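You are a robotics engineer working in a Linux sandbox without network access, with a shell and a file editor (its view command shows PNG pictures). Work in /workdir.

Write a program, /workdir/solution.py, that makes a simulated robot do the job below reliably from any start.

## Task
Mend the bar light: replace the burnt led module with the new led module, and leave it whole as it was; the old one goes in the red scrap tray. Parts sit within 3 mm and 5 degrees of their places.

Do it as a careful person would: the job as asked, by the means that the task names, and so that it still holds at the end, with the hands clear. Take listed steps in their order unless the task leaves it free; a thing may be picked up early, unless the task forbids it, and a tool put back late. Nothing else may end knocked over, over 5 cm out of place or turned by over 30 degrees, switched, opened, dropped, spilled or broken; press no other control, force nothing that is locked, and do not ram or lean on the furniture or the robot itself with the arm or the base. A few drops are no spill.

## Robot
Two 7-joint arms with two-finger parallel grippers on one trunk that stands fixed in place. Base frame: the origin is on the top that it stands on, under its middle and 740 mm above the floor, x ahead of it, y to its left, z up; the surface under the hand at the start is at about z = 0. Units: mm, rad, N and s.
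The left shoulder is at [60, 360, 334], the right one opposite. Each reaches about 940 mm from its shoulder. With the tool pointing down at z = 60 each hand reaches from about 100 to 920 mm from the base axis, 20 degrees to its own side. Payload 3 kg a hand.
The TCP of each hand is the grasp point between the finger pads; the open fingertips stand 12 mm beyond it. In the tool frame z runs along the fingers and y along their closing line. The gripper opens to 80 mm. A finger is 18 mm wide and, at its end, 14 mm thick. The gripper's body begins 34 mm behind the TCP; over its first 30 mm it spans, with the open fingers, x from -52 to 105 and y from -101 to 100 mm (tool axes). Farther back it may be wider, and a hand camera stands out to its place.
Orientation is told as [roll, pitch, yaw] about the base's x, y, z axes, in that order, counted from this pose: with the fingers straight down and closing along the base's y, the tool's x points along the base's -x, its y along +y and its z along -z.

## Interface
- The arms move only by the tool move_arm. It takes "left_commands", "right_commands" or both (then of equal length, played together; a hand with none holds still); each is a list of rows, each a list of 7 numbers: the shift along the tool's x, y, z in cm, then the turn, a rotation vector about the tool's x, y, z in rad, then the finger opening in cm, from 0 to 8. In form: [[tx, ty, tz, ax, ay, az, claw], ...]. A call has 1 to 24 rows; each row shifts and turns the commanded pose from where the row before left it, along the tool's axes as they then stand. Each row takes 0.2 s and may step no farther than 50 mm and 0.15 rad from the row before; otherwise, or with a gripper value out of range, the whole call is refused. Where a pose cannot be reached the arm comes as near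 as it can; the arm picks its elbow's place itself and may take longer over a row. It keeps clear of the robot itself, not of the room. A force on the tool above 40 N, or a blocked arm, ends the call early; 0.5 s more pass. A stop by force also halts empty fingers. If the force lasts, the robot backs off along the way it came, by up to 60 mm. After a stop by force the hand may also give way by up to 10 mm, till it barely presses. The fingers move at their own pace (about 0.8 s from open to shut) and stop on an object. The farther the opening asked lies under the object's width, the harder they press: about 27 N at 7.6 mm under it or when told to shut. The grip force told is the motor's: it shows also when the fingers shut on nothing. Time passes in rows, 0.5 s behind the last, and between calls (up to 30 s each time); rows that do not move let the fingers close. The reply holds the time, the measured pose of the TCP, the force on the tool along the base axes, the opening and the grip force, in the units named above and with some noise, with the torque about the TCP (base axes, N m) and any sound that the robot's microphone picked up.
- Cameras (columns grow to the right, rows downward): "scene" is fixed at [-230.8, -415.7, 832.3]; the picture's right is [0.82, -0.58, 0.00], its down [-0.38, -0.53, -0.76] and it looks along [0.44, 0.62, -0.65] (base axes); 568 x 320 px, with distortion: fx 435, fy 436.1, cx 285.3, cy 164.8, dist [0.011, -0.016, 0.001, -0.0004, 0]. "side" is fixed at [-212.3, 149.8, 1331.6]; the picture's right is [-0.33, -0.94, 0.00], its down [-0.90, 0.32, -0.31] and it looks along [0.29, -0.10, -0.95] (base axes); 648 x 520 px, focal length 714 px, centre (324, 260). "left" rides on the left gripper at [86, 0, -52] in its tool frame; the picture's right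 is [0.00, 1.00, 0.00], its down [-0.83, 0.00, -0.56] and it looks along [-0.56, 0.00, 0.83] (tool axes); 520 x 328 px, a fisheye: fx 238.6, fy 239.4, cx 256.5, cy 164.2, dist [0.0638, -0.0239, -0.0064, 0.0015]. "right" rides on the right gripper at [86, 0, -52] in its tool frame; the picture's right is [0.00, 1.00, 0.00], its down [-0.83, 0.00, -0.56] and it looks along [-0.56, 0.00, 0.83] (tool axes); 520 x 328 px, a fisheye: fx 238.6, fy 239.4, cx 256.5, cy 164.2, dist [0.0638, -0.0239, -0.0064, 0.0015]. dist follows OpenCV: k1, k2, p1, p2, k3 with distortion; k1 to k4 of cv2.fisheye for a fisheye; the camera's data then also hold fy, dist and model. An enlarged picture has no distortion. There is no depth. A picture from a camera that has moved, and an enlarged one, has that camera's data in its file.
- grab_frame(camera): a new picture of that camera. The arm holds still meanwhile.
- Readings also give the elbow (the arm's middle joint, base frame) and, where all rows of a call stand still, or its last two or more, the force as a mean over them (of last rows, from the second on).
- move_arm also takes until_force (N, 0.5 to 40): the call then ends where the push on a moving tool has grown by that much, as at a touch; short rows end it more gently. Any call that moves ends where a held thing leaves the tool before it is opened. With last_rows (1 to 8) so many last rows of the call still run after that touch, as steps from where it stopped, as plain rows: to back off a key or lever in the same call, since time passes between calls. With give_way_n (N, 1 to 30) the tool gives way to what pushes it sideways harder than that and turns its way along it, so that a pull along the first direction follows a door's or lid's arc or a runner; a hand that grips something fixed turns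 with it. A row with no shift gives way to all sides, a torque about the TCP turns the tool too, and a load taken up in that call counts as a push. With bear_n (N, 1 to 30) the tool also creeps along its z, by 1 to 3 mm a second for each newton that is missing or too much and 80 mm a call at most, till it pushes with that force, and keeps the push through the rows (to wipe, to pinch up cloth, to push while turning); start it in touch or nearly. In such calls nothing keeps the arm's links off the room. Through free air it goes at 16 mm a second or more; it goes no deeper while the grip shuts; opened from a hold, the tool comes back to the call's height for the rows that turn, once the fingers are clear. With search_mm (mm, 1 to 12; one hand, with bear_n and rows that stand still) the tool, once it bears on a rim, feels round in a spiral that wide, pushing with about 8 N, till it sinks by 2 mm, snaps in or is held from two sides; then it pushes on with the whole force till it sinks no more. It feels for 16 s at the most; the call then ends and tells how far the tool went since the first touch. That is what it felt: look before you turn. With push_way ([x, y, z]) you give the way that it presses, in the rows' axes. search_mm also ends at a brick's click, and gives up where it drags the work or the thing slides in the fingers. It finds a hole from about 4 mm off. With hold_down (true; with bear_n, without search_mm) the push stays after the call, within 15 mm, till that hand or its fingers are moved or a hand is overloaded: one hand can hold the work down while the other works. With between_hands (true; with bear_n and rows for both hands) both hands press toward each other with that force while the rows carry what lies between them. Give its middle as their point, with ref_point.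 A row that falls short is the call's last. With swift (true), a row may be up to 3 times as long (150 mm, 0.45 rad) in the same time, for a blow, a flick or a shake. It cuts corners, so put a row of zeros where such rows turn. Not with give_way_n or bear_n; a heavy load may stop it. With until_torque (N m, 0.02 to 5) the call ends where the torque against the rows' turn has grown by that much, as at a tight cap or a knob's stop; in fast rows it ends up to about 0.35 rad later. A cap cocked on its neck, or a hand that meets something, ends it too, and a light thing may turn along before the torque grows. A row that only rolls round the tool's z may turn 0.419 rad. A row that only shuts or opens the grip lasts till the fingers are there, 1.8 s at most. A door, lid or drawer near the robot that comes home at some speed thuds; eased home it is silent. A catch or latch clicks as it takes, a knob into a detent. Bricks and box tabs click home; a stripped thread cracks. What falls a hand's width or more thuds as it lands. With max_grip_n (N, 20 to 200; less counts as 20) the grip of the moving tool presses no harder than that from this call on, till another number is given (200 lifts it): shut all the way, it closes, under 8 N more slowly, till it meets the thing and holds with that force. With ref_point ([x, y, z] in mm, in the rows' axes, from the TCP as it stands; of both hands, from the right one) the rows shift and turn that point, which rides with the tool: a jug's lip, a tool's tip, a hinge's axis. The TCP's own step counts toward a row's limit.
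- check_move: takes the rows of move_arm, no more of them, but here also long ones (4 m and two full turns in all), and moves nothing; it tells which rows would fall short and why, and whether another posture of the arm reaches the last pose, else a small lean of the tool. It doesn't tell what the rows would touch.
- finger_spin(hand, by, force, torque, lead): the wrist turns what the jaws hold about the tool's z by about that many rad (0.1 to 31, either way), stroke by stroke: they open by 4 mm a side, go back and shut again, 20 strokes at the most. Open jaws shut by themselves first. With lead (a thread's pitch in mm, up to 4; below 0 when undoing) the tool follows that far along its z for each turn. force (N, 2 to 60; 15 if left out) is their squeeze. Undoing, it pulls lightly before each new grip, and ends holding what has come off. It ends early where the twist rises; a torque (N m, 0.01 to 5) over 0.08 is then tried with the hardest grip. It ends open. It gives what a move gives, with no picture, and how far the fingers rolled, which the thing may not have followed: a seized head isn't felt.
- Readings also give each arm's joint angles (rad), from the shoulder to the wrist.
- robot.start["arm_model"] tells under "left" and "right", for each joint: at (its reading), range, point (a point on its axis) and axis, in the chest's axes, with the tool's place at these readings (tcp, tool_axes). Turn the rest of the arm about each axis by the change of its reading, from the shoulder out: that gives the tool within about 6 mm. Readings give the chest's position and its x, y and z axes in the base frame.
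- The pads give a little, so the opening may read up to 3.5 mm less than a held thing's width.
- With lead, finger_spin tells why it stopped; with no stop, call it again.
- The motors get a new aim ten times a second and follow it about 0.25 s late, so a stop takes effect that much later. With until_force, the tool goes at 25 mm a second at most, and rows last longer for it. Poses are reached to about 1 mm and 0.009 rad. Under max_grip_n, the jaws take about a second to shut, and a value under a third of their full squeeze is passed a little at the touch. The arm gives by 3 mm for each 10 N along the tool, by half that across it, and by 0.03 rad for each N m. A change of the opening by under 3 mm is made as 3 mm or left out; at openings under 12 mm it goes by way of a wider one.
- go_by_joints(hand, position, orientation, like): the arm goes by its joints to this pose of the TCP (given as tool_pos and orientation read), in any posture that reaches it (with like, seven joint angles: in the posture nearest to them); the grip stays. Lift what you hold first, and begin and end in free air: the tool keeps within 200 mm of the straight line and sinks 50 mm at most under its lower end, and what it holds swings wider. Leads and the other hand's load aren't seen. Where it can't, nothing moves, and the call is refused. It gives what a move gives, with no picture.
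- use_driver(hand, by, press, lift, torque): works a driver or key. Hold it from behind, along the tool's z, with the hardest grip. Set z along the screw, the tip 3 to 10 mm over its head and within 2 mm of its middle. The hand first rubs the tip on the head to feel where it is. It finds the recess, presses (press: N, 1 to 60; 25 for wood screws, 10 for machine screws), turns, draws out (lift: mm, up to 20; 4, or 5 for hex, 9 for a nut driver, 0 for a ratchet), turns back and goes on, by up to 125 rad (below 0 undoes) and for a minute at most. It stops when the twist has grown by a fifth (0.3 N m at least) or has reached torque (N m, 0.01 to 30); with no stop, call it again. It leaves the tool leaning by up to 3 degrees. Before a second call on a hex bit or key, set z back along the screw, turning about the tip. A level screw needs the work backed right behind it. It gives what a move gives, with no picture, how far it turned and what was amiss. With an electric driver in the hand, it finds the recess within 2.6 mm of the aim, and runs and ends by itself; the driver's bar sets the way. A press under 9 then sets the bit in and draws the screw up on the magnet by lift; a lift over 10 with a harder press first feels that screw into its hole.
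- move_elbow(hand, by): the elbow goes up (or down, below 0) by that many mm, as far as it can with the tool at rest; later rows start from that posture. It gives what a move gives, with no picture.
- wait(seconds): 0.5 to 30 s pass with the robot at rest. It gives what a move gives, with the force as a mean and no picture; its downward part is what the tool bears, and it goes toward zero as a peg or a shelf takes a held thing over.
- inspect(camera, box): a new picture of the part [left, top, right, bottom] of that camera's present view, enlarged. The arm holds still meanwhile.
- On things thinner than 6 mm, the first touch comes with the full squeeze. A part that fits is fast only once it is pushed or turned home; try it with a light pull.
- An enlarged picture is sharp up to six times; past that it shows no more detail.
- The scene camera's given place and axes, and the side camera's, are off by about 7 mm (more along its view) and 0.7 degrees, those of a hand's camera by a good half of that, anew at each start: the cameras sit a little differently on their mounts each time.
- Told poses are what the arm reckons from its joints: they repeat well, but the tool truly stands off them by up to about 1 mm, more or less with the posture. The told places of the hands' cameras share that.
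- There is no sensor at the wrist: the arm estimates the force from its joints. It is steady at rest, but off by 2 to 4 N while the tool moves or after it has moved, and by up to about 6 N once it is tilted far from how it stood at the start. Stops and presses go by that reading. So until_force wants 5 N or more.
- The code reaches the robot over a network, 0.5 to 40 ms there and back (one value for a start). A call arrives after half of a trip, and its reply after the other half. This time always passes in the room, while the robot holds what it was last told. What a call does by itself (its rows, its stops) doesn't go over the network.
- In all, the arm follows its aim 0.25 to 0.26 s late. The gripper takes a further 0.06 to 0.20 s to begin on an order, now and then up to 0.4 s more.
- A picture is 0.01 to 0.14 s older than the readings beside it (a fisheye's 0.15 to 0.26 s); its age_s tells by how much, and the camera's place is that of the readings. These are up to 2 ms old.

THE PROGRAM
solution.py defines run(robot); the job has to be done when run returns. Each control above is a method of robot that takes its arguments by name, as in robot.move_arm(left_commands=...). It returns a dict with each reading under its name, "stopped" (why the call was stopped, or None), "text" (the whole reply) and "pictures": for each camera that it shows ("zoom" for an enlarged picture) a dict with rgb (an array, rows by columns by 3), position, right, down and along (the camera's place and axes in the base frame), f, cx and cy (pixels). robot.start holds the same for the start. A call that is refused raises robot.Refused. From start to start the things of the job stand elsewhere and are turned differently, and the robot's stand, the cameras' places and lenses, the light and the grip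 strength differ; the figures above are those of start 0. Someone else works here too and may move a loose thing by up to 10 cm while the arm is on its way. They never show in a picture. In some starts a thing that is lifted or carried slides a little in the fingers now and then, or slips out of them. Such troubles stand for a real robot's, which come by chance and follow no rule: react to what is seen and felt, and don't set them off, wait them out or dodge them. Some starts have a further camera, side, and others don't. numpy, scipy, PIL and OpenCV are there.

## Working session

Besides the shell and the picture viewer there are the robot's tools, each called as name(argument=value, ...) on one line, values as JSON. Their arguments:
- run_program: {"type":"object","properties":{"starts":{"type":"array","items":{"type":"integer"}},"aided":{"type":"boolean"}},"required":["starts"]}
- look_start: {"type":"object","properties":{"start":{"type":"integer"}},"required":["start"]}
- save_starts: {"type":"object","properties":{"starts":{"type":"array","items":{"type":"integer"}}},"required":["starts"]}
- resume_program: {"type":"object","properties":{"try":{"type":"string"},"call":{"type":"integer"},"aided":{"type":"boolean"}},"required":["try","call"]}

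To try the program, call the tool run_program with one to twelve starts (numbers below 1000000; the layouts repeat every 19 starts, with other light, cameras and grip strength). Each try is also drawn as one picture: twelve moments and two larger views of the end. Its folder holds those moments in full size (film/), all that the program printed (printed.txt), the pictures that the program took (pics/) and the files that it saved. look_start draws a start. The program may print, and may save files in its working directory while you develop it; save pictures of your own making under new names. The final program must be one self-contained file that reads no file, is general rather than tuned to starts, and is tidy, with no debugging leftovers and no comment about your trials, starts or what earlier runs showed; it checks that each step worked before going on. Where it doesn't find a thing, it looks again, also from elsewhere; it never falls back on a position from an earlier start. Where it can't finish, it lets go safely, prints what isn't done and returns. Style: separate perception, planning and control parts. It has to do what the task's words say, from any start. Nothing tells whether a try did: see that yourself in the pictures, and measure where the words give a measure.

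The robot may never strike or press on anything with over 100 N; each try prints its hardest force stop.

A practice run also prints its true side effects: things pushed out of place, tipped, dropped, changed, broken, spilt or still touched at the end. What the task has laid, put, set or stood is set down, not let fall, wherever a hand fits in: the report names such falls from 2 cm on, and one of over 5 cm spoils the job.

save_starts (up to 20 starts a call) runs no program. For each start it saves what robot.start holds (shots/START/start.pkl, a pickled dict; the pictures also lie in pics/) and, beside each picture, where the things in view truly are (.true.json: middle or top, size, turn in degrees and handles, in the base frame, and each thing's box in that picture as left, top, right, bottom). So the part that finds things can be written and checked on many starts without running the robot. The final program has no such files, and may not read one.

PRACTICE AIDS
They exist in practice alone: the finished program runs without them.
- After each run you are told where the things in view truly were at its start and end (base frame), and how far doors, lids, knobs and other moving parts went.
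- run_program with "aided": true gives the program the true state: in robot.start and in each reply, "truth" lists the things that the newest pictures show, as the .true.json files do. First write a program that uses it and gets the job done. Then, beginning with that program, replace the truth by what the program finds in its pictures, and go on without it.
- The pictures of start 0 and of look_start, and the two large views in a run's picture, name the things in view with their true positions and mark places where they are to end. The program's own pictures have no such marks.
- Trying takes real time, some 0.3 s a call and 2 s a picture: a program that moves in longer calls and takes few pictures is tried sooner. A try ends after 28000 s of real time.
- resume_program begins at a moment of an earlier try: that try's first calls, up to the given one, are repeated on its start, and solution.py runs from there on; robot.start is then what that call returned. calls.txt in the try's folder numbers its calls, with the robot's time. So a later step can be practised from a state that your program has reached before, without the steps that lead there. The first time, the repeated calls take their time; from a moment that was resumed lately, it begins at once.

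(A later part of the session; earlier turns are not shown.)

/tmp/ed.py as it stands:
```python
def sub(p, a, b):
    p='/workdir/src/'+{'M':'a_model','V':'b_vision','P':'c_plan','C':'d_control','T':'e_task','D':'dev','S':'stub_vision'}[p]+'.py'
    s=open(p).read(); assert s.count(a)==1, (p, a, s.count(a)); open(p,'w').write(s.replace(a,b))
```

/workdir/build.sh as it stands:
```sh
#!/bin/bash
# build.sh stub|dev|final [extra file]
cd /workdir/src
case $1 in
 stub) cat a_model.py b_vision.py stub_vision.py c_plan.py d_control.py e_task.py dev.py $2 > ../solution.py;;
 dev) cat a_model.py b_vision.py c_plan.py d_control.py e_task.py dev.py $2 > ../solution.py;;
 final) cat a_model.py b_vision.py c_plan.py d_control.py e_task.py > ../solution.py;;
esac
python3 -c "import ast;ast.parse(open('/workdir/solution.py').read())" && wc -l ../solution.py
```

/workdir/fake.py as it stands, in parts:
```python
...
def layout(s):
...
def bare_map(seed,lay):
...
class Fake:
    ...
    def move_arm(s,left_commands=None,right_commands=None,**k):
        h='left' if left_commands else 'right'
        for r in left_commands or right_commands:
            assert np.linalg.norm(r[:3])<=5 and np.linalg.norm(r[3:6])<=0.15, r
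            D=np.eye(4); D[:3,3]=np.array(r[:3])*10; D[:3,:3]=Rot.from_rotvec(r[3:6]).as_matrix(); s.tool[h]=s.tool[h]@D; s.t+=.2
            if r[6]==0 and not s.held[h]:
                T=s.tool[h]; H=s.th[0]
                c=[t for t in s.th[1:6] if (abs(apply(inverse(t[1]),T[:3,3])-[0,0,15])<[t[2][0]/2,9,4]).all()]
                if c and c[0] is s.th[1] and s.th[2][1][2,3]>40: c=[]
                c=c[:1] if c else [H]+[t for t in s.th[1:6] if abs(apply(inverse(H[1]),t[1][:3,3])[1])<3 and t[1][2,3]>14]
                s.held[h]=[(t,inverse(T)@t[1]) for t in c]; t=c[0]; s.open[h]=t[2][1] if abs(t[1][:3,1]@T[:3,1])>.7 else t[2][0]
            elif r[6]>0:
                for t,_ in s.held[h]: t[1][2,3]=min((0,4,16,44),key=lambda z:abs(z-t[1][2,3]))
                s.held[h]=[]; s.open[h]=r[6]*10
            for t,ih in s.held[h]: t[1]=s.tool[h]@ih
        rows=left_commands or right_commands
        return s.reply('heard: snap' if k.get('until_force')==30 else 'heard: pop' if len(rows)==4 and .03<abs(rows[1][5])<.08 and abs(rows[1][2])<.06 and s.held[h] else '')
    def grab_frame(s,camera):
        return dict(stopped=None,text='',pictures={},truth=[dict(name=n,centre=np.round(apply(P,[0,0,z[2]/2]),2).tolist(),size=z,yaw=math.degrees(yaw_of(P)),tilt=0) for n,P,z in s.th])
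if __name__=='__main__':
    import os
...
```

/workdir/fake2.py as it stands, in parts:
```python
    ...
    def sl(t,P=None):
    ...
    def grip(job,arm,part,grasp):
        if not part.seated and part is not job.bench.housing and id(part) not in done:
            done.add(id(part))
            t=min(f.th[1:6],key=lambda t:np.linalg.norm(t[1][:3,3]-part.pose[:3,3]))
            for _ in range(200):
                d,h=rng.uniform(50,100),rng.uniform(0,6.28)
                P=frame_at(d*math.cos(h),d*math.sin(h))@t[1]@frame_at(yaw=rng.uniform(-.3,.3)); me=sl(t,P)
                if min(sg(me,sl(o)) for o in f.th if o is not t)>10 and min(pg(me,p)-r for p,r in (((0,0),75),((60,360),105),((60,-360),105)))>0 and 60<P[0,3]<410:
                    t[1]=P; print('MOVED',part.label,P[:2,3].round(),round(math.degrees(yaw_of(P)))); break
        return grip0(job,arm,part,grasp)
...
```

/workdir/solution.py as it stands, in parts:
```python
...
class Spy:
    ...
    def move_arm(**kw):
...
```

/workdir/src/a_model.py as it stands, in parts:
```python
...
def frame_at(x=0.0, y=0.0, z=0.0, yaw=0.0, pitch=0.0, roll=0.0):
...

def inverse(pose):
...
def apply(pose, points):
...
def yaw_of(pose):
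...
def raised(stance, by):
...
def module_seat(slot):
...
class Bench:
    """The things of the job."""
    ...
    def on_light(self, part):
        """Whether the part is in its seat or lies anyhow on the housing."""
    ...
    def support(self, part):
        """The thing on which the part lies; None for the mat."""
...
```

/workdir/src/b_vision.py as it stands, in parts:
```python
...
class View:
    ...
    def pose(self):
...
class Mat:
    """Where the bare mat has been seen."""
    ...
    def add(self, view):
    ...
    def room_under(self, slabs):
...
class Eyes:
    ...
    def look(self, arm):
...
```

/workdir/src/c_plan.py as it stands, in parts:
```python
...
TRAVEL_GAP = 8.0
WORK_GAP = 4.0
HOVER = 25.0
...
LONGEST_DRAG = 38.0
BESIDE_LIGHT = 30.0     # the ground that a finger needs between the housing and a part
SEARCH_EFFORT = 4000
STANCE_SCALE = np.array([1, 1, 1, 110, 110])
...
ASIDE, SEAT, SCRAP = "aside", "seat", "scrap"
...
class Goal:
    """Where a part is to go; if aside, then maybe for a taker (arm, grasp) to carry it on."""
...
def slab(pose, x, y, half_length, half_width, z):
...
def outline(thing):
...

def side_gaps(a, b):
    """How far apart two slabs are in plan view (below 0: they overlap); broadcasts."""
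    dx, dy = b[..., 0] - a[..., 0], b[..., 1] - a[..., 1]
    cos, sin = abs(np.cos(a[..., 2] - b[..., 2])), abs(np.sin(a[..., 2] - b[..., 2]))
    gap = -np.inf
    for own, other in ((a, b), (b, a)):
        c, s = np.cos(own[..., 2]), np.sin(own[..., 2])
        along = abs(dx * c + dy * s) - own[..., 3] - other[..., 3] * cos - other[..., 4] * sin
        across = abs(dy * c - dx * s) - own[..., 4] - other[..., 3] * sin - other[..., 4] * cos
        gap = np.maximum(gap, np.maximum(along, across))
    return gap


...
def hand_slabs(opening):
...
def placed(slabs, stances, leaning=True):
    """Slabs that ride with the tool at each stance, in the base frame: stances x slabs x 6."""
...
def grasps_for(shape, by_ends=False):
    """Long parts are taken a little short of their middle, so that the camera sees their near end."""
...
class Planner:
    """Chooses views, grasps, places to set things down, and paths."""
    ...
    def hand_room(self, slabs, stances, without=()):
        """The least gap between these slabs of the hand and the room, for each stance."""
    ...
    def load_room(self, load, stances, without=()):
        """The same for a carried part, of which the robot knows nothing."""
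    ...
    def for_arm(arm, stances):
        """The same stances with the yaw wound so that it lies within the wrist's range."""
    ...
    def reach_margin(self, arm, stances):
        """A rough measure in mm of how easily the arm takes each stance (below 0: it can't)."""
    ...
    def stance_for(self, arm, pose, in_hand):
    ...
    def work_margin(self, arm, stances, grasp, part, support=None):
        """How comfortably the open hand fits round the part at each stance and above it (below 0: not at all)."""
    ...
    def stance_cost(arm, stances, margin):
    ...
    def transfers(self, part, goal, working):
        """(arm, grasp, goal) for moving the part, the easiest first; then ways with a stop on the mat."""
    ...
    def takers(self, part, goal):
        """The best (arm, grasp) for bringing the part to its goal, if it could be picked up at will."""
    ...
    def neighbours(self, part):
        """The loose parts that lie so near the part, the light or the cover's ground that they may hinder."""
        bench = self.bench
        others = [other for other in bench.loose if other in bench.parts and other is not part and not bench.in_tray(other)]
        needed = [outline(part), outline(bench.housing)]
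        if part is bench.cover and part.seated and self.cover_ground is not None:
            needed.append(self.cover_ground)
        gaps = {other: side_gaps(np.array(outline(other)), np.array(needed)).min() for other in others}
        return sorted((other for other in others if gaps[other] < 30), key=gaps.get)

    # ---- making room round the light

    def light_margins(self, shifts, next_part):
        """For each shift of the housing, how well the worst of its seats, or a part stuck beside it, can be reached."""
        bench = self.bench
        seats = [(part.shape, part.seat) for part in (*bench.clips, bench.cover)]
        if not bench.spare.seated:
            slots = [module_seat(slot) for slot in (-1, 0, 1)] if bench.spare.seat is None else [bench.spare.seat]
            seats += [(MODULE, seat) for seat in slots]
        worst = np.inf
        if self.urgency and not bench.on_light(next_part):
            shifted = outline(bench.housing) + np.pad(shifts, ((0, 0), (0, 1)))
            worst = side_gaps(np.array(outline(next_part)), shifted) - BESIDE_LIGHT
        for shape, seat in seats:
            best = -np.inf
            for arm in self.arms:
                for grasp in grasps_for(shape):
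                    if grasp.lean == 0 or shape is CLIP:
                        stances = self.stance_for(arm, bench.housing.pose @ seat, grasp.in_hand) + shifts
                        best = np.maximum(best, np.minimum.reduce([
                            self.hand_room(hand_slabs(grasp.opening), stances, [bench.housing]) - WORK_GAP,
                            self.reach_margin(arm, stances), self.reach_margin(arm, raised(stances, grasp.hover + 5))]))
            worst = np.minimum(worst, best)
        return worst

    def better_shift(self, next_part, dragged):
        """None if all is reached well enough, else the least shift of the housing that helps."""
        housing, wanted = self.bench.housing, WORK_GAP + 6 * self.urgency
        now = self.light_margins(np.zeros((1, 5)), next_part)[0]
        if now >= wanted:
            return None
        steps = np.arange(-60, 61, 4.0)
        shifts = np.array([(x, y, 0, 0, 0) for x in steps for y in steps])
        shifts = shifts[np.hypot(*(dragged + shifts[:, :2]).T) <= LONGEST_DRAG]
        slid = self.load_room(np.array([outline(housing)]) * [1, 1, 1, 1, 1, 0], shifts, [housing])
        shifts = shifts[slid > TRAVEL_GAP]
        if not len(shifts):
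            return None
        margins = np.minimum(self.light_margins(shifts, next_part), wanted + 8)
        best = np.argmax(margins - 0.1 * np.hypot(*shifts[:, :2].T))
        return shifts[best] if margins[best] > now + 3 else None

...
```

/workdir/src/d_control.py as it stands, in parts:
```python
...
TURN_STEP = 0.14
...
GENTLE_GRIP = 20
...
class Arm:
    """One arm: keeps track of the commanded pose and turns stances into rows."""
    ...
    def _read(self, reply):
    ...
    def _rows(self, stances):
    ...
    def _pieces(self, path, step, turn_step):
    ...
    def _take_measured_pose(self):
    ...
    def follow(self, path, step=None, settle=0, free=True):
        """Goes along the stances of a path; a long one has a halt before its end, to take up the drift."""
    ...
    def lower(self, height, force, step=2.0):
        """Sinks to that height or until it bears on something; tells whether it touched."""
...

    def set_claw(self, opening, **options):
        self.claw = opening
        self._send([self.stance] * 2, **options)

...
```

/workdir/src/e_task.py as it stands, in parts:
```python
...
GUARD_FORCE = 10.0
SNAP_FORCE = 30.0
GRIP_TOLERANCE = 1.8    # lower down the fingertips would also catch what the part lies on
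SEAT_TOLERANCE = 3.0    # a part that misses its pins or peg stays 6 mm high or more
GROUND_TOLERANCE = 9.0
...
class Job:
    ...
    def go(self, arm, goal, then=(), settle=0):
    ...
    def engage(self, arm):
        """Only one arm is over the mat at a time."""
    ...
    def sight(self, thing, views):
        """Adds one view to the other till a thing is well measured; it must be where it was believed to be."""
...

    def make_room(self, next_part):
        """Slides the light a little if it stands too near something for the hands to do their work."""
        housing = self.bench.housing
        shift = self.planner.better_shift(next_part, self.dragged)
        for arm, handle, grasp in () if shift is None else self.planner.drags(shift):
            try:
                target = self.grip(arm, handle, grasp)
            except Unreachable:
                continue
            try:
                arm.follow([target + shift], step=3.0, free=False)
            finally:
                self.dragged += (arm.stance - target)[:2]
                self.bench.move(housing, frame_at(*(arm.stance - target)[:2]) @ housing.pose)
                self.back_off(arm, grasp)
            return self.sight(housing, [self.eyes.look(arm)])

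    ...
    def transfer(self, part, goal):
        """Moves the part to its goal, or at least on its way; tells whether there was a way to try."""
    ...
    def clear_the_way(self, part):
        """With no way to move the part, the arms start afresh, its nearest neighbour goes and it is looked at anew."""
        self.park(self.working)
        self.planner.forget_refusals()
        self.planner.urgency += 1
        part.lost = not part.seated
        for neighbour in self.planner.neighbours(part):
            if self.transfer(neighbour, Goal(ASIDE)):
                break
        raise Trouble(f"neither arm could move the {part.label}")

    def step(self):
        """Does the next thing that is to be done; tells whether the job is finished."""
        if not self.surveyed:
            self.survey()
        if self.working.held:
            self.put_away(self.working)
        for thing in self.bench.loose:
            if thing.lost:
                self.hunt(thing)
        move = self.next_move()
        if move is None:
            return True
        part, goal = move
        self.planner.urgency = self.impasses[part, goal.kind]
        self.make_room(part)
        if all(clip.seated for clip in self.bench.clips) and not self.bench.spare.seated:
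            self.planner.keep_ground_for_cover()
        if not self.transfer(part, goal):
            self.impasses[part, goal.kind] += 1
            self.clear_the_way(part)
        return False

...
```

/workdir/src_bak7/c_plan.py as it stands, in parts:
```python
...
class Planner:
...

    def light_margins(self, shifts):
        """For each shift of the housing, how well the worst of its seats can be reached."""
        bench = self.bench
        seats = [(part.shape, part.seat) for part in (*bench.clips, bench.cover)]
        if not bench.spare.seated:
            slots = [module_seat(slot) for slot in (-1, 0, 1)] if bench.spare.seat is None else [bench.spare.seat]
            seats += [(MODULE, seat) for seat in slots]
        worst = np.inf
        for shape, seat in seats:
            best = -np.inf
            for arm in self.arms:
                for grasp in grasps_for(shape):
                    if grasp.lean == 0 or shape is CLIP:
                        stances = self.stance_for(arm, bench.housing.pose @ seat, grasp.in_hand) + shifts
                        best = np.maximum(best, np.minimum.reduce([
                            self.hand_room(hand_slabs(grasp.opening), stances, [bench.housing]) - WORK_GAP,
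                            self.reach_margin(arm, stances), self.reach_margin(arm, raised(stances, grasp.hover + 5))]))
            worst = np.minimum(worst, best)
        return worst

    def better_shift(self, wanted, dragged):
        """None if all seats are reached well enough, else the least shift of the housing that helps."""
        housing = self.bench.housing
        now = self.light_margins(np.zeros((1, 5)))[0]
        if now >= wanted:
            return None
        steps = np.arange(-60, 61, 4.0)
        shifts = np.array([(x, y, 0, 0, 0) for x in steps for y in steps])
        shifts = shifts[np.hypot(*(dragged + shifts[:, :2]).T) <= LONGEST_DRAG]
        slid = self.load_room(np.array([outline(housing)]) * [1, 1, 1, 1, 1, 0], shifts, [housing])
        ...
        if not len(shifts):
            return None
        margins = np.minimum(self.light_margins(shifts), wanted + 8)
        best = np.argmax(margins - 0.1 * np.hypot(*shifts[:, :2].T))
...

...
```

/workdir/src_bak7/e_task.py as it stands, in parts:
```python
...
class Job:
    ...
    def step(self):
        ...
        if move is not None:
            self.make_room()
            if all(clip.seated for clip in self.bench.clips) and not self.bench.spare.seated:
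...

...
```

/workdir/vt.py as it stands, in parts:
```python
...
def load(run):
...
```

View /workdir/v/a.png

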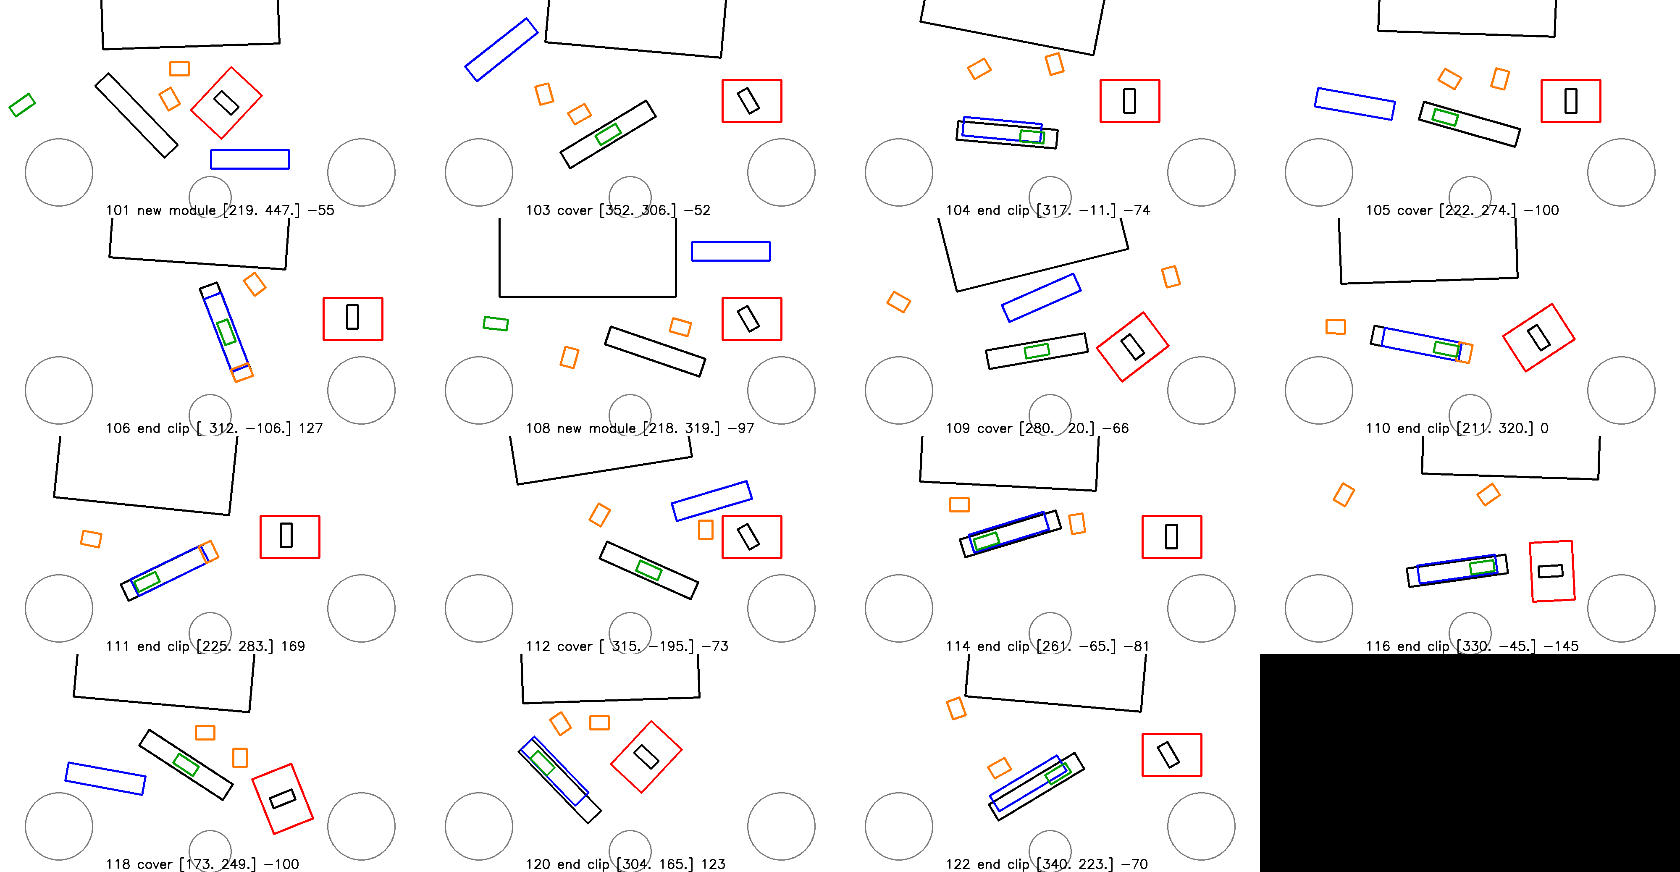

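```bash
cd /workdir && cat > /tmp/t44.py <<'EOF'
exec(open('/workdir/vt.py').read())
import os
for d in sorted(glob.glob('/workdir/runs/0[123]*_start*')):
    run=os.path.basename(d)
    if not os.path.exists(d+'/shots.pkl') or run[:3] in('034','037','026','027','028','029','030'): continue
    S=pickle.load(open(d+'/shots.pkl','rb')); last={}; held=set()
    for s in S:
        if s['state']['held']: held.add(s['state']['held']); 
        T=[t for t in s['truth'] or [] if 'centre' in t]
        for t in T:
            n=t['name']
            if n=='led module' and t['centre'][2]>18.5: continue
            if n not in('led module','module rest','red scrap tray','bar light housing','leaflet'): continue
            if n in last and np.hypot(*(np.array(t['centre'][:2])-last[n]['centre'][:2]))>15 and 'make_room' not in s['stack'] and not (n=='led module' and 'spare' in held):
                print(run,s['n'],n,last[n]['centre'],last[n]['yaw'],'->',t['centre'],t['yaw'],s['stack'][-28:])
            last[n]=t
EOF
python3 /tmp/t44.py | head -40
```

```text
016_start10 100 bar light housing [156.0, 15.0, 39.0] -106.0 -> [258.0, 87.0, 26.0] -104.0 pick/grip/sight/look
031_start31 99 bar light housing [293.0, 257.0, 39.0] -87.0 -> [185.0, -150.0, 26.0] -90.0 ay/place/approach/views/look
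031_start31 99 red scrap tray [189.0, -175.0, 15.0] 88.0 -> [238.0, -312.0, 15.0] 55.0 ay/place/approach/views/look
031_start31 110 bar light housing [185.0, -150.0, 26.0] -90.0 -> [261.0, -119.0, 26.0] -72.0 ay/place/approach/views/look
031_start31 110 red scrap tray [238.0, -312.0, 15.0] 55.0 -> [255.0, -324.0, 15.0] 46.0 ay/place/approach/views/look
031_start31 110 leaflet [479.0, -6.0, 133.0] -93.0 -> [554.0, 19.0, 133.0] -90.0 ay/place/approach/views/look
031_start31 117 bar light housing [261.0, -119.0, 26.0] -72.0 -> [184.0, -136.0, 26.0] -59.0 ay/place/approach/views/look
031_start31 117 red scrap tray [255.0, -324.0, 15.0] 46.0 -> [243.0, -334.0, 15.0] 55.0 ay/place/approach/views/look
031_start31 124 bar light housing [184.0, -136.0, 26.0] -59.0 -> [206.0, -101.0, 26.0] -60.0 ay/place/approach/views/look
031_start31 131 bar light housing [206.0, -101.0, 26.0] -60.0 -> [118.0, -89.0, 26.0] -120.0 ay/place/approach/views/look
031_start31 138 bar light housing [118.0, -89.0, 26.0] -120.0 -> [74.0, -51.0, 26.0] -135.0 ay/place/approach/views/look
031_start31 145 bar light housing [74.0, -51.0, 26.0] -135.0 -> [153.0, -101.0, 26.0] -120.0 ay/place/approach/views/look
031_start31 167 bar light housing [153.0, -101.0, 26.0] -120.0 -> [143.0, 51.0, 26.0] -133.0 hunt/look
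```

```bash
cd /workdir && for r in 024_start27 025_start34 025_start37 032_start25 025_start35; do echo "== $r"; grep -B1 -A1 "not where" runs/$r/printed.txt | cut -c1-130 | head -4; done; cat > /tmp/t45.py <<'EOF'
exec(open('/workdir/vt.py').read())
for run in "024_start27 025_start34 025_start37".split():
    S=load(run); print(run); last=None
    for s in S:
        T=[(t['centre'],t['yaw']) for t in s['truth'] or [] if t['name']=='led module' and t['centre'][2]<18.5]+[(t['centre'],) for t in s['truth'] or [] if t['name']=='module rest']
        p=s['state']['spare']['pose']; cur=(str(T),None if p is None else str(p[:3,3].round()))
        if T and cur!=last: print('  ',s['n'],T,cur[1]); last=cur
        if s['state']['spare']['seated']: break
EOF
python3 /tmp/t45.py | cut -c1-150
```

```text
== 024_start27
#157 pick left burnt module g-12/3.1/0.0; scrap
#178 pick left new module g-12/0.0/0.0; Setback: the new module was not where it had been
#181 pick left new module g-12/0.0/0.0; seat
== 025_start34
#144 pick left burnt module g0/3.1/0.0; scrap
#168 pick right new module g0/1.6/-0.12; Setback: the new module was not where it had been
#177 pick right new module g0/1.6/-0.12; aside*
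== 025_start37
Setback: neither arm could move the new module
#161 pick right new module g-12/3.1/-0.12; Setback: the new module was not where it had been
#165 pick right new module g-12/3.1/-0.12; seat
== 032_start25
#139 hunt scrap tray
Once more: the scrap tray was not where it had been
scrap
== 025_start35
#209 pick right end clip g0/0.0/-0.2; seat
Once more: the bar light was not where it had been
seat
--
024_start27
   8 [([270.0, 117.0, 17.0], -73.0)] None
   11 [([270.0, 117.0, 17.0], -73.0), ([270.0, 117.0, 6.0],)] None
   54 [([270.0, 117.0, 17.0], -73.0), ([270.0, 117.0, 6.0],)] [271. 115.   0.]
   120 [([270.0, 117.0, 17.0], -73.0)] [271. 115.   0.]
   129 [([270.0, 117.0, 17.0], -73.0), ([270.0, 117.0, 6.0],)] [271. 115.   0.]
   172 [([270.0, 117.0, 17.0], -73.0)] [271. 115.   0.]
   181 [([270.0, 117.0, 17.0], -73.0), ([270.0, 117.0, 6.0],)] [271. 115.   0.]
   184 [([270.0, 117.0, 17.0], -73.0), ([270.0, 117.0, 6.0],)] [269. 117.  12.]
   191 [([270.0, 117.0, 6.0],)] [269. 117.  12.]
   200 [([270.0, 117.0, 6.0],)] [157.  35.  16.]
025_start34
   8 [([267.0, 173.0, 17.0], -80.0)] None
   11 [([267.0, 173.0, 17.0], -80.0), ([267.0, 173.0, 6.0],)] None
   53 [([267.0, 173.0, 17.0], -80.0), ([267.0, 173.0, 6.0],)] [263. 169.   0.]
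   180 [([267.0, 173.0, 17.0], -80.0), ([267.0, 173.0, 6.0],)] [269. 172.  12.]
   187 [([267.0, 173.0, 6.0],)] [269. 172.  12.]
   196 [([77.0, 144.0, 5.0], -75.0), ([267.0, 173.0, 6.0],)] [ 78. 144.   0.]
   200 [([77.0, 144.0, 5.0], -75.0), ([267.0, 173.0, 6.0],)] [ 79. 144.   0.]
   207 [([267.0, 173.0, 6.0],)] [ 78. 143.   0.]
   216 [([267.0, 173.0, 6.0],)] [165. 124.  16.]
025_start37
   8 [([138.0, 233.0, 17.0], -85.0)] None
   23 [([138.0, 233.0, 17.0], -85.0), ([138.0, 233.0, 6.0],)] None
   49 [([138.0, 233.0, 17.0], -85.0), ([138.0, 233.0, 6.0],)] [132. 236.   0.]
   74 [([138.0, 233.0, 17.0], -85.0)] [132. 236.   0.]
   85 [([138.0, 233.0, 17.0], -85.0), ([138.0, 233.0, 6.0],)] [132. 236.   0.]
   94 [([138.0, 233.0, 17.0], -85.0)] [132. 236.   0.]
   104 [([138.0, 233.0, 17.0], -85.0), ([138.0, 233.0, 6.0],)] [132. 236.   0.]
   168 [([138.0, 233.0, 17.0], -85.0), ([138.0, 233.0, 6.0],)] [137. 233.  12.]
   175 [([138.0, 233.0, 6.0],)] [137. 233.  12.]
   184 [([138.0, 233.0, 6.0],)] [159.  56.  16.]
```

```bash
cd /workdir && cat > /tmp/t46.py <<'EOF'
import sys,os
args=sys.argv[1:]; sys.argv=sys.argv[:1]
exec(open('/workdir/fake.py').read().split("if __name__")[0])
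globals().update(G)
class A: pass
for a in args:
    seed=int(a); th=pickle.load(open(f'/tmp/end{a}.pkl','rb')); b=Bench(); m=Mat(b); m.bare=bare_map(seed%19,layout(seed%19))
    b.housing.pose=th[0][1]; b.tray.pose=th[6][1]; b.leaflet.pose=th[7][1]
    b.burnt.seat=b.spare.seat=module_seat(seed%3-1)
    for part,t in ((b.cover,th[1]),(b.clips[0],th[2]),(b.clips[1],th[3]),(b.burnt,th[4]),(b.spare,th[5])):
        part.pose=t[1]; part.seated=t[1][2,3]>14
    arms=[]
    for n,side in (("right",-1),("left",1)):
        x=A(); x.name=n; x.side=side; x.shoulder=np.array([60,360*side],float); x.held=None; arms.append(x)
    P=Planner(b,m,arms); part=next(p for p in (b.spare,b.cover,*b.clips) if not p.seated); print('==',a,part.label,part.pose[:2,3].round(),round(yaw_of(part.pose),2))
    for arm in arms:
        rows=[]
        for g in grasps_for(part.shape,True):
            o=P.stance_for(arm,part.pose,g.in_hand); rows.append((round(P.work_margin(arm,o,g,part)[0]),round(P.reach_margin(arm,o)[0]),g.shift,round(g.turn,1),g.lean))
        print('  ',arm.name,sorted(rows)[::-1][:3])
    print('   takers',[(x.name,g.shift,round(g.turn,1),g.lean) for x,g in P.takers(part,Goal(SEAT))], 'transfers',[(x.name,round(g.turn,1),s.kind) for x,g,s in P.transfers(part,Goal(SEAT),None)])
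EOF
python3 /tmp/t46.py 101 103 105 108 110 111 112 118 122
```

```text
== 101 new module [219. 447.] -0.96
   right [(-15, -15, -20, 3.1, -0.3), (-16, -16, -20, 3.1, -0.2), (-17, -17, -12, 3.1, -0.3)]
   left [(-35, -20, -8, -1.6, -0.3), (-42, -27, 0, -1.6, -0.3), (-49, -33, 8, -1.6, -0.3)]
   takers [('right', 0, 3.1, 0.0), ('right', 0, 0.0, 0.0), ('right', 0, 3.1, -0.12)] transfers []
== 103 cover [352. 306.] -0.9
   right [(-16, -16, -18, 0.0, 0.0), (-18, 75, -18, 3.1, 0.0), (-18, -18, -28, 0.0, 0.0)]
   left [(-8, 10, -18, 0.0, 0.0), (-15, 3, -28, 0.0, 0.0), (-21, -3, -38, 0.0, 0.0)]
   takers [('right', -18, 3.1, 0.0), ('left', -18, 0.0, 0.0), ('left', -18, 3.1, 0.0)] transfers []
== 105 cover [222. 274.] -1.75
   right [(5, 7, -38, 3.1, -0.15), (1, 1, -38, 3.1, 0.0), (0, 0, -28, 3.1, -0.15)]
   left [(-70, -45, -38, 3.1, -0.15), (-75, -50, -28, 3.1, -0.15), (-79, -54, -18, 3.1, -0.15)]
   takers [('right', -18, 3.1, 0.0), ('left', -18, 0.0, 0.0), ('right', -18, 0.0, 0.0)] transfers [('right', 3.1, 'seat'), ('right', 3.1, 'seat'), ('right', 3.1, 'seat'), ('right', 3.1, 'aside'), ('right', 3.1, 'aside'), ('right', 3.1, 'aside'), ('right', 3.1, 'aside')]
== 108 new module [218. 319.] -1.69
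   right [(-14, 0, 0, -1.6, 0.0), (-17, 8, 8, -1.6, -0.12), (-21, 6, -8, -1.6, 0.0)]
   left [(-52, -35, -8, -1.6, -0.3), (-59, -42, 0, -1.6, -0.3), (-65, -48, 8, -1.6, -0.3)]
   takers [('right', 0, 3.1, 0.0), ('left', 0, 0.0, 0.0), ('right', 0, 0.0, 0.0)] transfers []
== 110 end clip [211. 320.] -0.01
   right [(-7, 11, 0, 3.1, -0.2), (-9, 7, 0, 3.1, -0.12), (-10, 16, 0, 3.1, -0.3)]
   left [(-59, -40, 0, 3.1, -0.3), (-77, -57, 0, 3.1, -0.2), (-82, -61, -8, 1.6, -0.3)]
   takers [('right', 0, 0.0, 0.0), ('right', 0, 0.0, -0.12), ('right', 0, 3.1, 0.0)] transfers []
== 111 end clip [225. 283.] 2.95
   right [(7, 22, 0, 0.0, 0.0), (-6, 33, 0, 0.0, -0.12), (-13, 37, 0, 0.0, -0.2)]
   left [(-37, -20, 0, 0.0, -0.3), (-56, -38, 0, 0.0, -0.2), (-64, -45, -8, -1.6, -0.3)]
   takers [('right', 0, 0.0, -0.12), ('right', 0, 0.0, -0.2), ('right', 0, 0.0, -0.3)] transfers [('right', 0.0, 'aside'), ('right', 0.0, 'aside'), ('right', 0.0, 'aside')]
== 112 cover [ 315. -195.] -1.28
   right [(-7, 0, -18, 0.0, 0.0), (-9, -9, -18, 0.0, -0.15), (-10, -3, -28, 0.0, 0.0)]
   left [(-6, 109, -18, 0.0, -0.15), (-7, 106, -18, 0.0, 0.0), (-9, 114, -28, 0.0, -0.15)]
   takers [('left', -18, 0.0, 0.0), ('right', -18, 3.1, 0.0), ('right', -18, 0.0, 0.0)] transfers []
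== 118 cover [173. 249.] -1.75
   right [(2, 4, -28, 3.1, -0.15), (1, 6, -38, 3.1, 0.0), (-2, 14, -38, 3.1, -0.15)]
   left [(-78, -53, -38, 3.1, -0.15), (-85, -58, -28, 3.1, -0.15), (-91, -63, -18, 3.1, -0.15)]
   takers [('right', -18, 3.1, 0.0), ('left', -18, 0.0, 0.0), ('right', -18, 0.0, 0.0)] transfers [('right', 3.1, 'seat'), ('right', 3.1, 'seat'), ('right', 3.1, 'aside'), ('right', 3.1, 'aside'), ('right', 3.1, 'aside'), ('right', 3.1, 'aside')]
== 122 end clip [340. 223.] -1.23
   right [(-14, 101, -8, 1.6, -0.3), (-18, 108, -8, 1.6, -0.2), (-21, 110, -8, 1.6, -0.12)]
   left [(-14, 1, -8, 1.6, -0.3), (-18, 8, -8, 1.6, -0.2), (-21, 16, -8, 1.6, -0.12)]
   takers [('right', 0, 3.1, 0.0), ('left', 0, 0.0, 0.0), ('left', 0, 3.1, 0.0)] transfers []
```

```bash
cd /workdir && for s in 105 111 118; do awk "/===== $s/{f=1} f{print} /UNDONE/{if(f)exit}" /tmp/g1.txt /tmp/g2.txt | grep -A7 "MOVED" | tail -9 | cut -c1-200; echo; done
```

```text
#148 pick right new module g-12/3.1/0.0; seat
#167 pick right cover g-18/3.1/0.0; MOVED cover [222. 274.] -100
Setback: the cover was not where it had been
Setback: neither arm could move the cover
#174 hunt cover
Setback: neither arm could move the cover
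#195 hunt cover
Setback: neither arm could move the cover
#206 hunt cover

#234 pick left end clip g0/0.0/0.0; seat
#256 pick right end clip g0/0.0/-0.2; MOVED end clip [225. 283.] 169
Setback: the end clip was not where it had been
Setback: neither arm could move the end clip
#267 hunt end clip
Setback: neither arm could move the end clip
#278 hunt end clip
Setback: neither arm could move the end clip
#300 hunt end clip

#167 pick right new module g0/3.1/0.0; seat
#187 pick right cover g-18/3.1/0.0; MOVED cover [173. 249.] -100
Setback: the cover was not where it had been
Setback: neither arm could move the cover
#195 hunt cover
Setback: neither arm could move the cover
#216 hunt cover
Setback: neither arm could move the cover
#227 hunt cover
```

```bash
cd /workdir && tail -4 runs/037_start39/log.txt | cut -c1-220; cat > src/x_tug.py <<'EOF'
def run(robot):
    s = robot.start
    if "arm_model" not in s:
        s["arm_model"] = {"left": {"point": [[60, 360, 0]]}, "right": {"point": [[60, -360, 0]]}}
    s.setdefault("stopped", None)
    arm = Arm(robot, "left")
    print("start", arm.joints, arm.stance)
    def truth(name, near):
        T = [t for t in robot.grab_frame(camera="left")["truth"] if t["name"] == name]
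        t = min(T, key=lambda t: math.dist(t["centre"][:2], near[:2])); return t["centre"], t["yaw"], t["tilt"]
    arm.follow([np.array([300, 300, 350, -0.8, 0]), np.array([250, -60, 200, -1.2, 0])])
    arm.set_claw(0.0)
    p = np.array([263.0, -127])
    for force, shift, yaw, lean in ((3, (-10, 50), -0.4, 0), (5, (30, 30), -0.2, -0.15), (8, (-20, 50), -0.2, 0), (4, (0, -60), -1.0, -0.3)):
        q = np.array([*p, 27, yaw, lean])
        arm.follow([raised(q, 50)], settle=1)
        before = truth("end clip", p); q[:2] = before[0][:2]
        arm.follow([raised(q, 25), raised(q, 3)], step=6, settle=1)
        goal = arm.stance + [*shift, 0, 0, 0]
        rows = arm._rows([arm.stance] * 6 + arm._pieces([goal], 4, 0.1))[:24]
        r = robot.move_arm(left_commands=rows, bear_n=force); arm._read(r); arm._take_measured_pose()
        print(force, "pos", r["left_tool_pos"], r["left_ft_force"], r["stopped"], r["t"])
        arm.follow([raised(arm.stance, 50)], step=10, settle=1)
        after = truth("end clip", goal); print("   ", before, "->", after, "wanted", goal[:2]); p = np.array(after[0][:2])
EOF
cat src/a_model.py src/d_control.py src/x_tug.py > solution.py
```

```text
      trim [-0.7, 0.1, 0.5] [0.0, 0.006, -0.001]
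304 t=444.0 go_by_joints left clear_the_way/park/take_posture pos=[299.9, 760.2, 400.0] o=[-0.002, -0.001, 0.803] F=[1.5, 0.1, -0.1] open=59.5 j=[0.0, -0.5, -0.9, 2.2, -0.4, 1.3, 0.1]   
306 t=444.8 move_arm left leave/withdraw/go/follow/move_arm pos=[299.9, 760.2, 400.1] o=[-0.002, -0.003, 0.801] F=[1.5, 0.1, -0.1] open=59.5 j=[0.0, -0.5, -0.9, 2.2, -0.4, 1.3, 0.1]   
      trim [-0.1, 0.2, -0.1] [0.002, -0.003, -0.001]
```

resume_program(try="037_start39", call=306, aided=true)

```text
start 39: the program ran to its end; ended at 493 s after 27 calls; force stops 0; side effects: none; picture: runs/038_start39/film.png
truly, at the start (base frame, mm): bar light housing middle [159.0, -108.0, 26.0], turned -45.0 degrees; led module middle [143.0, 205.0, 17.0], turned -75.0 degrees; glare frame middle [159.0, -108.0, 25.0], turned -45.0 degrees; opal diffuser middle [159.0, -108.0, 36.0], turned -45.0 degrees; end clip middle [85.0, -36.0, 52.0], turned -45.0 degrees; end clip middle [232.0, -181.0, 52.0], turned -45.0 degrees; scrap top [230.0, -390.0, 4.0], turned -90.0 degrees; leaflet middle [447.0, -38.0, 133.0], turned -103.0 degrees; price list book middle [500.0, -510.0, 8.0], turned -94.0 degrees; red scrap tray middle [230.0, -390.0, 15.0], turned -90.0 degrees; cream tape roll middle [300.0, -800.0, 24.0], turned -90.0 degrees
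truly, at the end (base frame, mm): bar light housing middle [142.0, -135.0, 26.0], turned -44.0 degrees; led module middle [142.0, -135.0, 21.0], turned -44.0 degrees; glare frame middle [142.0, -136.0, 25.0], turned -44.0 degrees; opal diffuser middle [142.0, -136.0, 36.0], turned -44.0 degrees; end clip middle [207.0, 69.0, 8.0], turned -45.0 degrees; end clip middle [262.0, -42.0, 8.0], turned -40.0 degrees; burnt led module middle [243.0, -398.0, 9.0], turned 179.0 degrees; scrap top [230.0, -390.0, 4.0], turned -90.0 degrees; leaflet middle [447.0, -38.0, 133.0], turned -103.0 degrees; red scrap tray middle [230.0, -390.0, 15.0], turned -90.0 degrees; cream tape roll middle [300.0, -800.0, 24.0], turned -90.0 degrees; boxed spare lens middle [140.0, -925.0, 20.0], turned -84.0 degrees; black antistatic tote middle [500.0, -880.0, 28.0], turned -85.0 degrees
start [0.01, -0.496, -0.892, 2.19, -0.393, 1.295, 0.094] [ 3.002000e+02  7.605000e+02  3.999000e+02  8.009920e-01 -4.000008e-03]
3 pos [252.4, -78.3, 27.3] [2.9, -1.2, 3.3] None 460.2
    ([263.0, -127.0, 8.0], -40.0, 0) -> ([254.0, -84.0, 8.0], -39.0, 0) wanted [253. -77.]
5 pos [284.6, -54.1, 28.5] [0.2, -0.6, 3.3] None 469.6
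    ([254.0, -84.0, 8.0], -39.0, 0) -> ([281.0, -60.0, 8.0], -40.0, 0) wanted [284. -54.]
8 pos [261.7, -11.9, 27.2] [2.1, 0.5, 4.3] None 479.7
    ([281.0, -60.0, 8.0], -40.0, 0) -> ([262.0, -12.0, 8.0], -40.0, 0) wanted [261. -10.]
4 pos [261.6, -72.0, 29.4] [2.3, 3.5, 3.6] None 491.0
    ([262.0, -12.0, 8.0], -40.0, 0) -> ([262.0, -42.0, 8.0], -40.0, 0) wanted [262. -72.]
```

```bash
cd /workdir && cat > /tmp/e51.py <<'EOF'
exec(open('/tmp/ed.py').read())
sub('P','''    def light_margins(self, shifts, next_part):
        """For each shift of the housing, how well the worst of its seats, or a part stuck beside it, can be reached."""
''','''    def light_margins(self, shifts):
        """For each shift of the housing, how well the worst of its seats can be reached."""
''')
sub('P','''        if self.urgency and not bench.on_light(next_part):
            shifted = outline(bench.housing) + np.pad(shifts, ((0, 0), (0, 1)))
            worst = side_gaps(np.array(outline(next_part)), shifted) - BESIDE_LIGHT
''','')
sub('P','''    def better_shift(self, next_part, dragged):
        """None if all is reached well enough, else the least shift of the housing that helps."""
''','''    def better_shift(self, dragged):
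        """None if all seats are reached well enough, else the least shift of the housing that helps."""
''')
sub('P','self.light_margins(np.zeros((1, 5)), next_part)[0]','self.light_margins(np.zeros((1, 5)))[0]')
sub('P','self.light_margins(shifts, next_part)','self.light_margins(shifts)')
sub('P','''BESIDE_LIGHT = 30.0     # the ground that a finger needs between the housing and a part
''','''FINGERTIP = 12.0        # beyond the TCP
''')
sub('P','''        slid = self.load_room(np.array([outline(housing)]) * [1, 1, 1, 1, 1, 0], shifts, [housing])
        shifts = shifts[slid > TRAVEL_GAP]
''','''        shifts = shifts[self.load_room(footprint(housing), shifts, [housing]) > TRAVEL_GAP]
''')
sub('P','''def side_gaps(a, b):
''','''def footprint(thing):
    """The thing as a load that slides on the mat."""
    return np.array([slab(thing.pose, 0, 0, thing.shape.length / 2, thing.shape.width / 2, 0)])


def side_gaps(a, b):
''')
sub('P','''    # ---- making room round the light
''','''    # ---- making room

    def open_shifts(self, part):
        """Ways along the mat to where the part is easier to take, the best first."""
        shifts = np.array([(way * math.cos(heading), way * math.sin(heading), 0, 0, 0)
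                           for way in (20, 40, 65, 90) for heading in np.arange(24) * math.pi / 12])
        ground = footprint(part)
        least = min(WORK_GAP, self.load_room(ground, np.zeros(5), [part])[0] - 1)
        free = np.all([self.load_room(ground, share * shifts, [part]) > least for share in np.linspace(0.1, 1, 7)], axis=0)
        shifts = np.vstack([np.zeros(5), shifts[free & (self.mat.room_under(placed(ground, shifts))[:, 0] > 0)]])
        ease = np.max([self.work_margin(arm, self.stance_for(arm, part.pose, grasp.in_hand) + shifts, grasp, part)
                       for arm in self.arms for grasp in grasps_for(part.shape)], axis=0)
        gain = np.minimum(ease, 18) - ease[0] - 0.05 * np.hypot(*shifts[:, :2].T)
        return [shifts[i] for i in np.argsort(-gain) if gain[i] > 5]

    def tugs(self, part):
        """(arm, stance, shift) for drawing a part into the open with the shut fingertips on its top."""
        shape, hand = part.shape, hand_slabs(0.0)
        spots = [(along * (shape.length / 2 - 12), 0, shape.height + FINGERTIP) for along in (0, -0.6, 0.6)]
        presses = np.array([(*point, turn * math.pi / 12, lean) for point in apply(part.pose, spots)
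                            for turn in range(24) for lean in (0.0, -0.15, -0.3)])
        awkwardness = np.hypot(*(presses[:, :2] - part.pose[:2, 3]).T) / 10 - 25 * presses[:, 4]
        for shift in self.open_shifts(part):
            for arm in self.arms:
                stances = self.for_arm(arm, presses)
                way = [stances + share * shift for share in (0, 0.3, 0.6, 1)]
                margin = np.min([self.hand_room(hand, q, [part]) - WORK_GAP for q in way]
                                + [self.reach_margin(arm, raised(q, rise)) for q in way for rise in (0, HOVER)], axis=0)
                best = np.argmin(np.where(margin > -self.daring, self.stance_cost(arm, stances, margin) + 8 * awkwardness, np.inf))
                if margin[best] > -self.daring:
                    yield arm, stances[best], shift
''')
sub('C','''    def set_claw(self, opening, **options):
''','''    def wipe(self, shift, force):
        """Bears down with that force while it moves sideways."""
        rows = self._rows([self.stance] * 5 + self._pieces([self.stance + shift], 5.0, TURN_STEP))
        self._read(self.robot.move_arm(**{self.name + "_commands": rows}, bear_n=force))
        self._take_measured_pose()

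    def set_claw(self, opening, **options):
''')
sub('T','''    def make_room(self, next_part):
        """Slides the light a little if it stands too near something for the hands to do their work."""
        housing = self.bench.housing
        shift = self.planner.better_shift(next_part, self.dragged)
''','''    def tug(self, part):
        """Draws a part out of a place that is too tight for the open fingers."""
        for arm, target, shift in islice(self.planner.tugs(part), 4):
            self.engage(arm)
            arm.set_claw(0.0, max_grip_n=GENTLE_GRIP)
            try:
                self.go(arm, raised(target, HOVER), then=[target, target + shift], settle=2)
            except Unreachable:
                continue
            self.sight(part, [self.eyes.look(arm)])
            part.lost = True
            if not arm.lower(target[2] + 2, GUARD_FORCE) or arm.stance[2] < target[2] + 5:
                arm.wipe(shift, TUG_FORCE)
                part.pose = frame_at(*(arm.stance - target)[:2]) @ part.pose
            return arm.follow([raised(arm.stance, HOVER)], step=7, settle=1)

    def make_room(self):
        """Slides the light a little if it stands too near the robot for the hands to get at all of it."""
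        housing = self.bench.housing
        shift = self.planner.better_shift(self.dragged)
''')
sub('T','self.make_room(part)','self.make_room()')
sub('T','''SNAP_FORCE = 30.0
''','''SNAP_FORCE = 30.0
TUG_FORCE = 7.0
''')
sub('T','''        """With no way to move the part, the arms start afresh, its nearest neighbour goes and it is looked at anew."""
''','''        """With no way to move the part, the arms start afresh, its surroundings are eased and it is looked at anew."""
''')
sub('T','''        for neighbour in self.planner.neighbours(part):
            if self.transfer(neighbour, Goal(ASIDE)):
                break
''','''        eased = any(self.transfer(neighbour, Goal(ASIDE)) for neighbour in self.planner.neighbours(part))
        if not eased and self.planner.urgency > 1 and self.bench.support(part) is None:
            self.tug(part)
''')
s=open('/workdir/fake.py').read()
s=s.replace("""        h='left' if left_commands else 'right'
""","""        h='left' if left_commands else 'right'; T0=s.tool[h].copy()
""").replace("if r[6]==0 and not s.held[h]:","if r[6]==0 and s.tool[h][2,3]>70: s.open[h]=0\n            elif r[6]==0 and not s.held[h] and s.open[h]>0:").replace("""        rows=left_commands or right_commands
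""","""        rows=left_commands or right_commands
        if k.get('bear_n') and not k.get('search_mm'):
            t=min(s.th[1:6],key=lambda t:np.linalg.norm(np.maximum(0,abs(apply(inverse(t[1]),T0[:3,3])[:2])-np.array(t[2][:2])/2))); d=(s.tool[h]-T0)[:2,3]*.93
            t[1]=frame_at(*d)@t[1]; print('TUG',t[0],d.round())
""")
open('/workdir/fake.py','w').write(s)
s=open('/workdir/fake2.py').read()
s=s.replace("if min(sg(me,sl(o))","if sg(me,np.array([*lay['M'][:2],math.radians(lay['M'][2]),26,10]))>10 and min(sg(me,sl(o))").replace("if not part.seated and part is not","if not part.seated and part.pose[2,3]<3 and part is not")
open('/workdir/fake2.py','w').write(s)
EOF
python3 /tmp/e51.py && ./build.sh dev; cat > g2.sh <<'EOF'
#!/bin/bash
# g2.sh seeds... (split over two processes)
A=(); B=(); i=0; for s in "$@"; do if (( i++ % 2 )); then A+=($s); else B+=($s); fi; done
(KEEP=1 timeout 570 python3 fake2.py ${A[@]} > /tmp/g1.txt 2>&1 & KEEP=1 timeout 570 python3 fake2.py ${B[@]} > /tmp/g2.txt 2>&1; wait)
cat /tmp/g1.txt /tmp/g2.txt | grep -oE "=====.*|UNDONE: \[.{0,16}|neither.*|.*Error.*|TUG.*" | uniq -c | tr -s ' ' | tr '\n' '|' | sed 's/ 1 =====/\n=/g; s/neither arm could move the//g; s/ 1 TUG/TUG/g; s/ 1 UNDONE: \[\]/OK/g'; echo; cat /tmp/g1.txt /tmp/g2.txt | grep -c MOVED
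EOF
chmod +x g2.sh; ./g2.sh $(seq 100 127)
```

```text
2249 ../solution.py

= 101| 1 if self.n > 700 or self.failed > 150: raise SystemError("too long")| 1 SystemError: too long|
= 103| 1 if self.n > 700 or self.failed > 150: raise SystemError("too long")| 1 SystemError: too long|
= 105| 1 if self.n > 700 or self.failed > 150: raise SystemError("too long")| 1 SystemError: too long|
= 107| 1 if self.n > 700 or self.failed > 150: raise SystemError("too long")| 1 SystemError: too long|
= 109| 1 if self.n > 700 or self.failed > 150: raise SystemError("too long")| 1 SystemError: too long|
= 111| 1 if self.n > 700 or self.failed > 150: raise SystemError("too long")| 1 SystemError: too long|
= 113| 1 if self.n > 700 or self.failed > 150: raise SystemError("too long")| 1 SystemError: too long|
= 115| 1 if self.n > 700 or self.failed > 150: raise SystemError("too long")| 1 SystemError: too long|
= 117| 1 SystemError: too long|
= 119| 1 if self.n > 700 or self.failed > 150: raise SystemError("too long")| 1 SystemError: too long|
= 121| 1 if self.n > 700 or self.failed > 150: raise SystemError("too long")| 1 SystemError: too long|
= 123| 1 if self.n > 700 or self.failed > 150: raise SystemError("too long")| 1 SystemError: too long|
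= 100| 1 if self.n > 700 or self.failed > 150: raise SystemError("too long")| 1 SystemError: too long|
= 102| 1 if self.n > 700 or self.failed > 150: raise SystemError("too long")| 1 SystemError: too long|
= 104| 1 if self.n > 700 or self.failed > 150: raise SystemError("too long")| 1 SystemError: too long|
= 106| 1 if self.n > 700 or self.failed > 150: raise SystemError("too long")| 1 SystemError: too long|
= 108| 1 if self.n > 700 or self.failed > 150: raise SystemError("too long")| 1 SystemError: too long|
= 110| 1 SystemError: too long|
= 112| 1 if self.n > 700 or self.failed > 150: raise SystemError("too long")| 1 SystemError: too long|
= 114| 1 if self.n > 700 or self.failed > 150: raise SystemError("too long")| 1 SystemError: too long|
= 116| 1 if self.n > 700 or self.failed > 150: raise SystemError("too long")| 1 SystemError: too long|
= 118| 1 if self.n > 700 or self.failed > 150: raise SystemError("too long")| 1 SystemError: too long|
= 120| 1 if self.n > 700 or self.failed > 150: raise SystemError("too long")| 1 SystemError: too long|
= 122| 1 if self.n > 700 or self.failed > 150: raise SystemError("too long")| 1 SystemError: too long|
0
```

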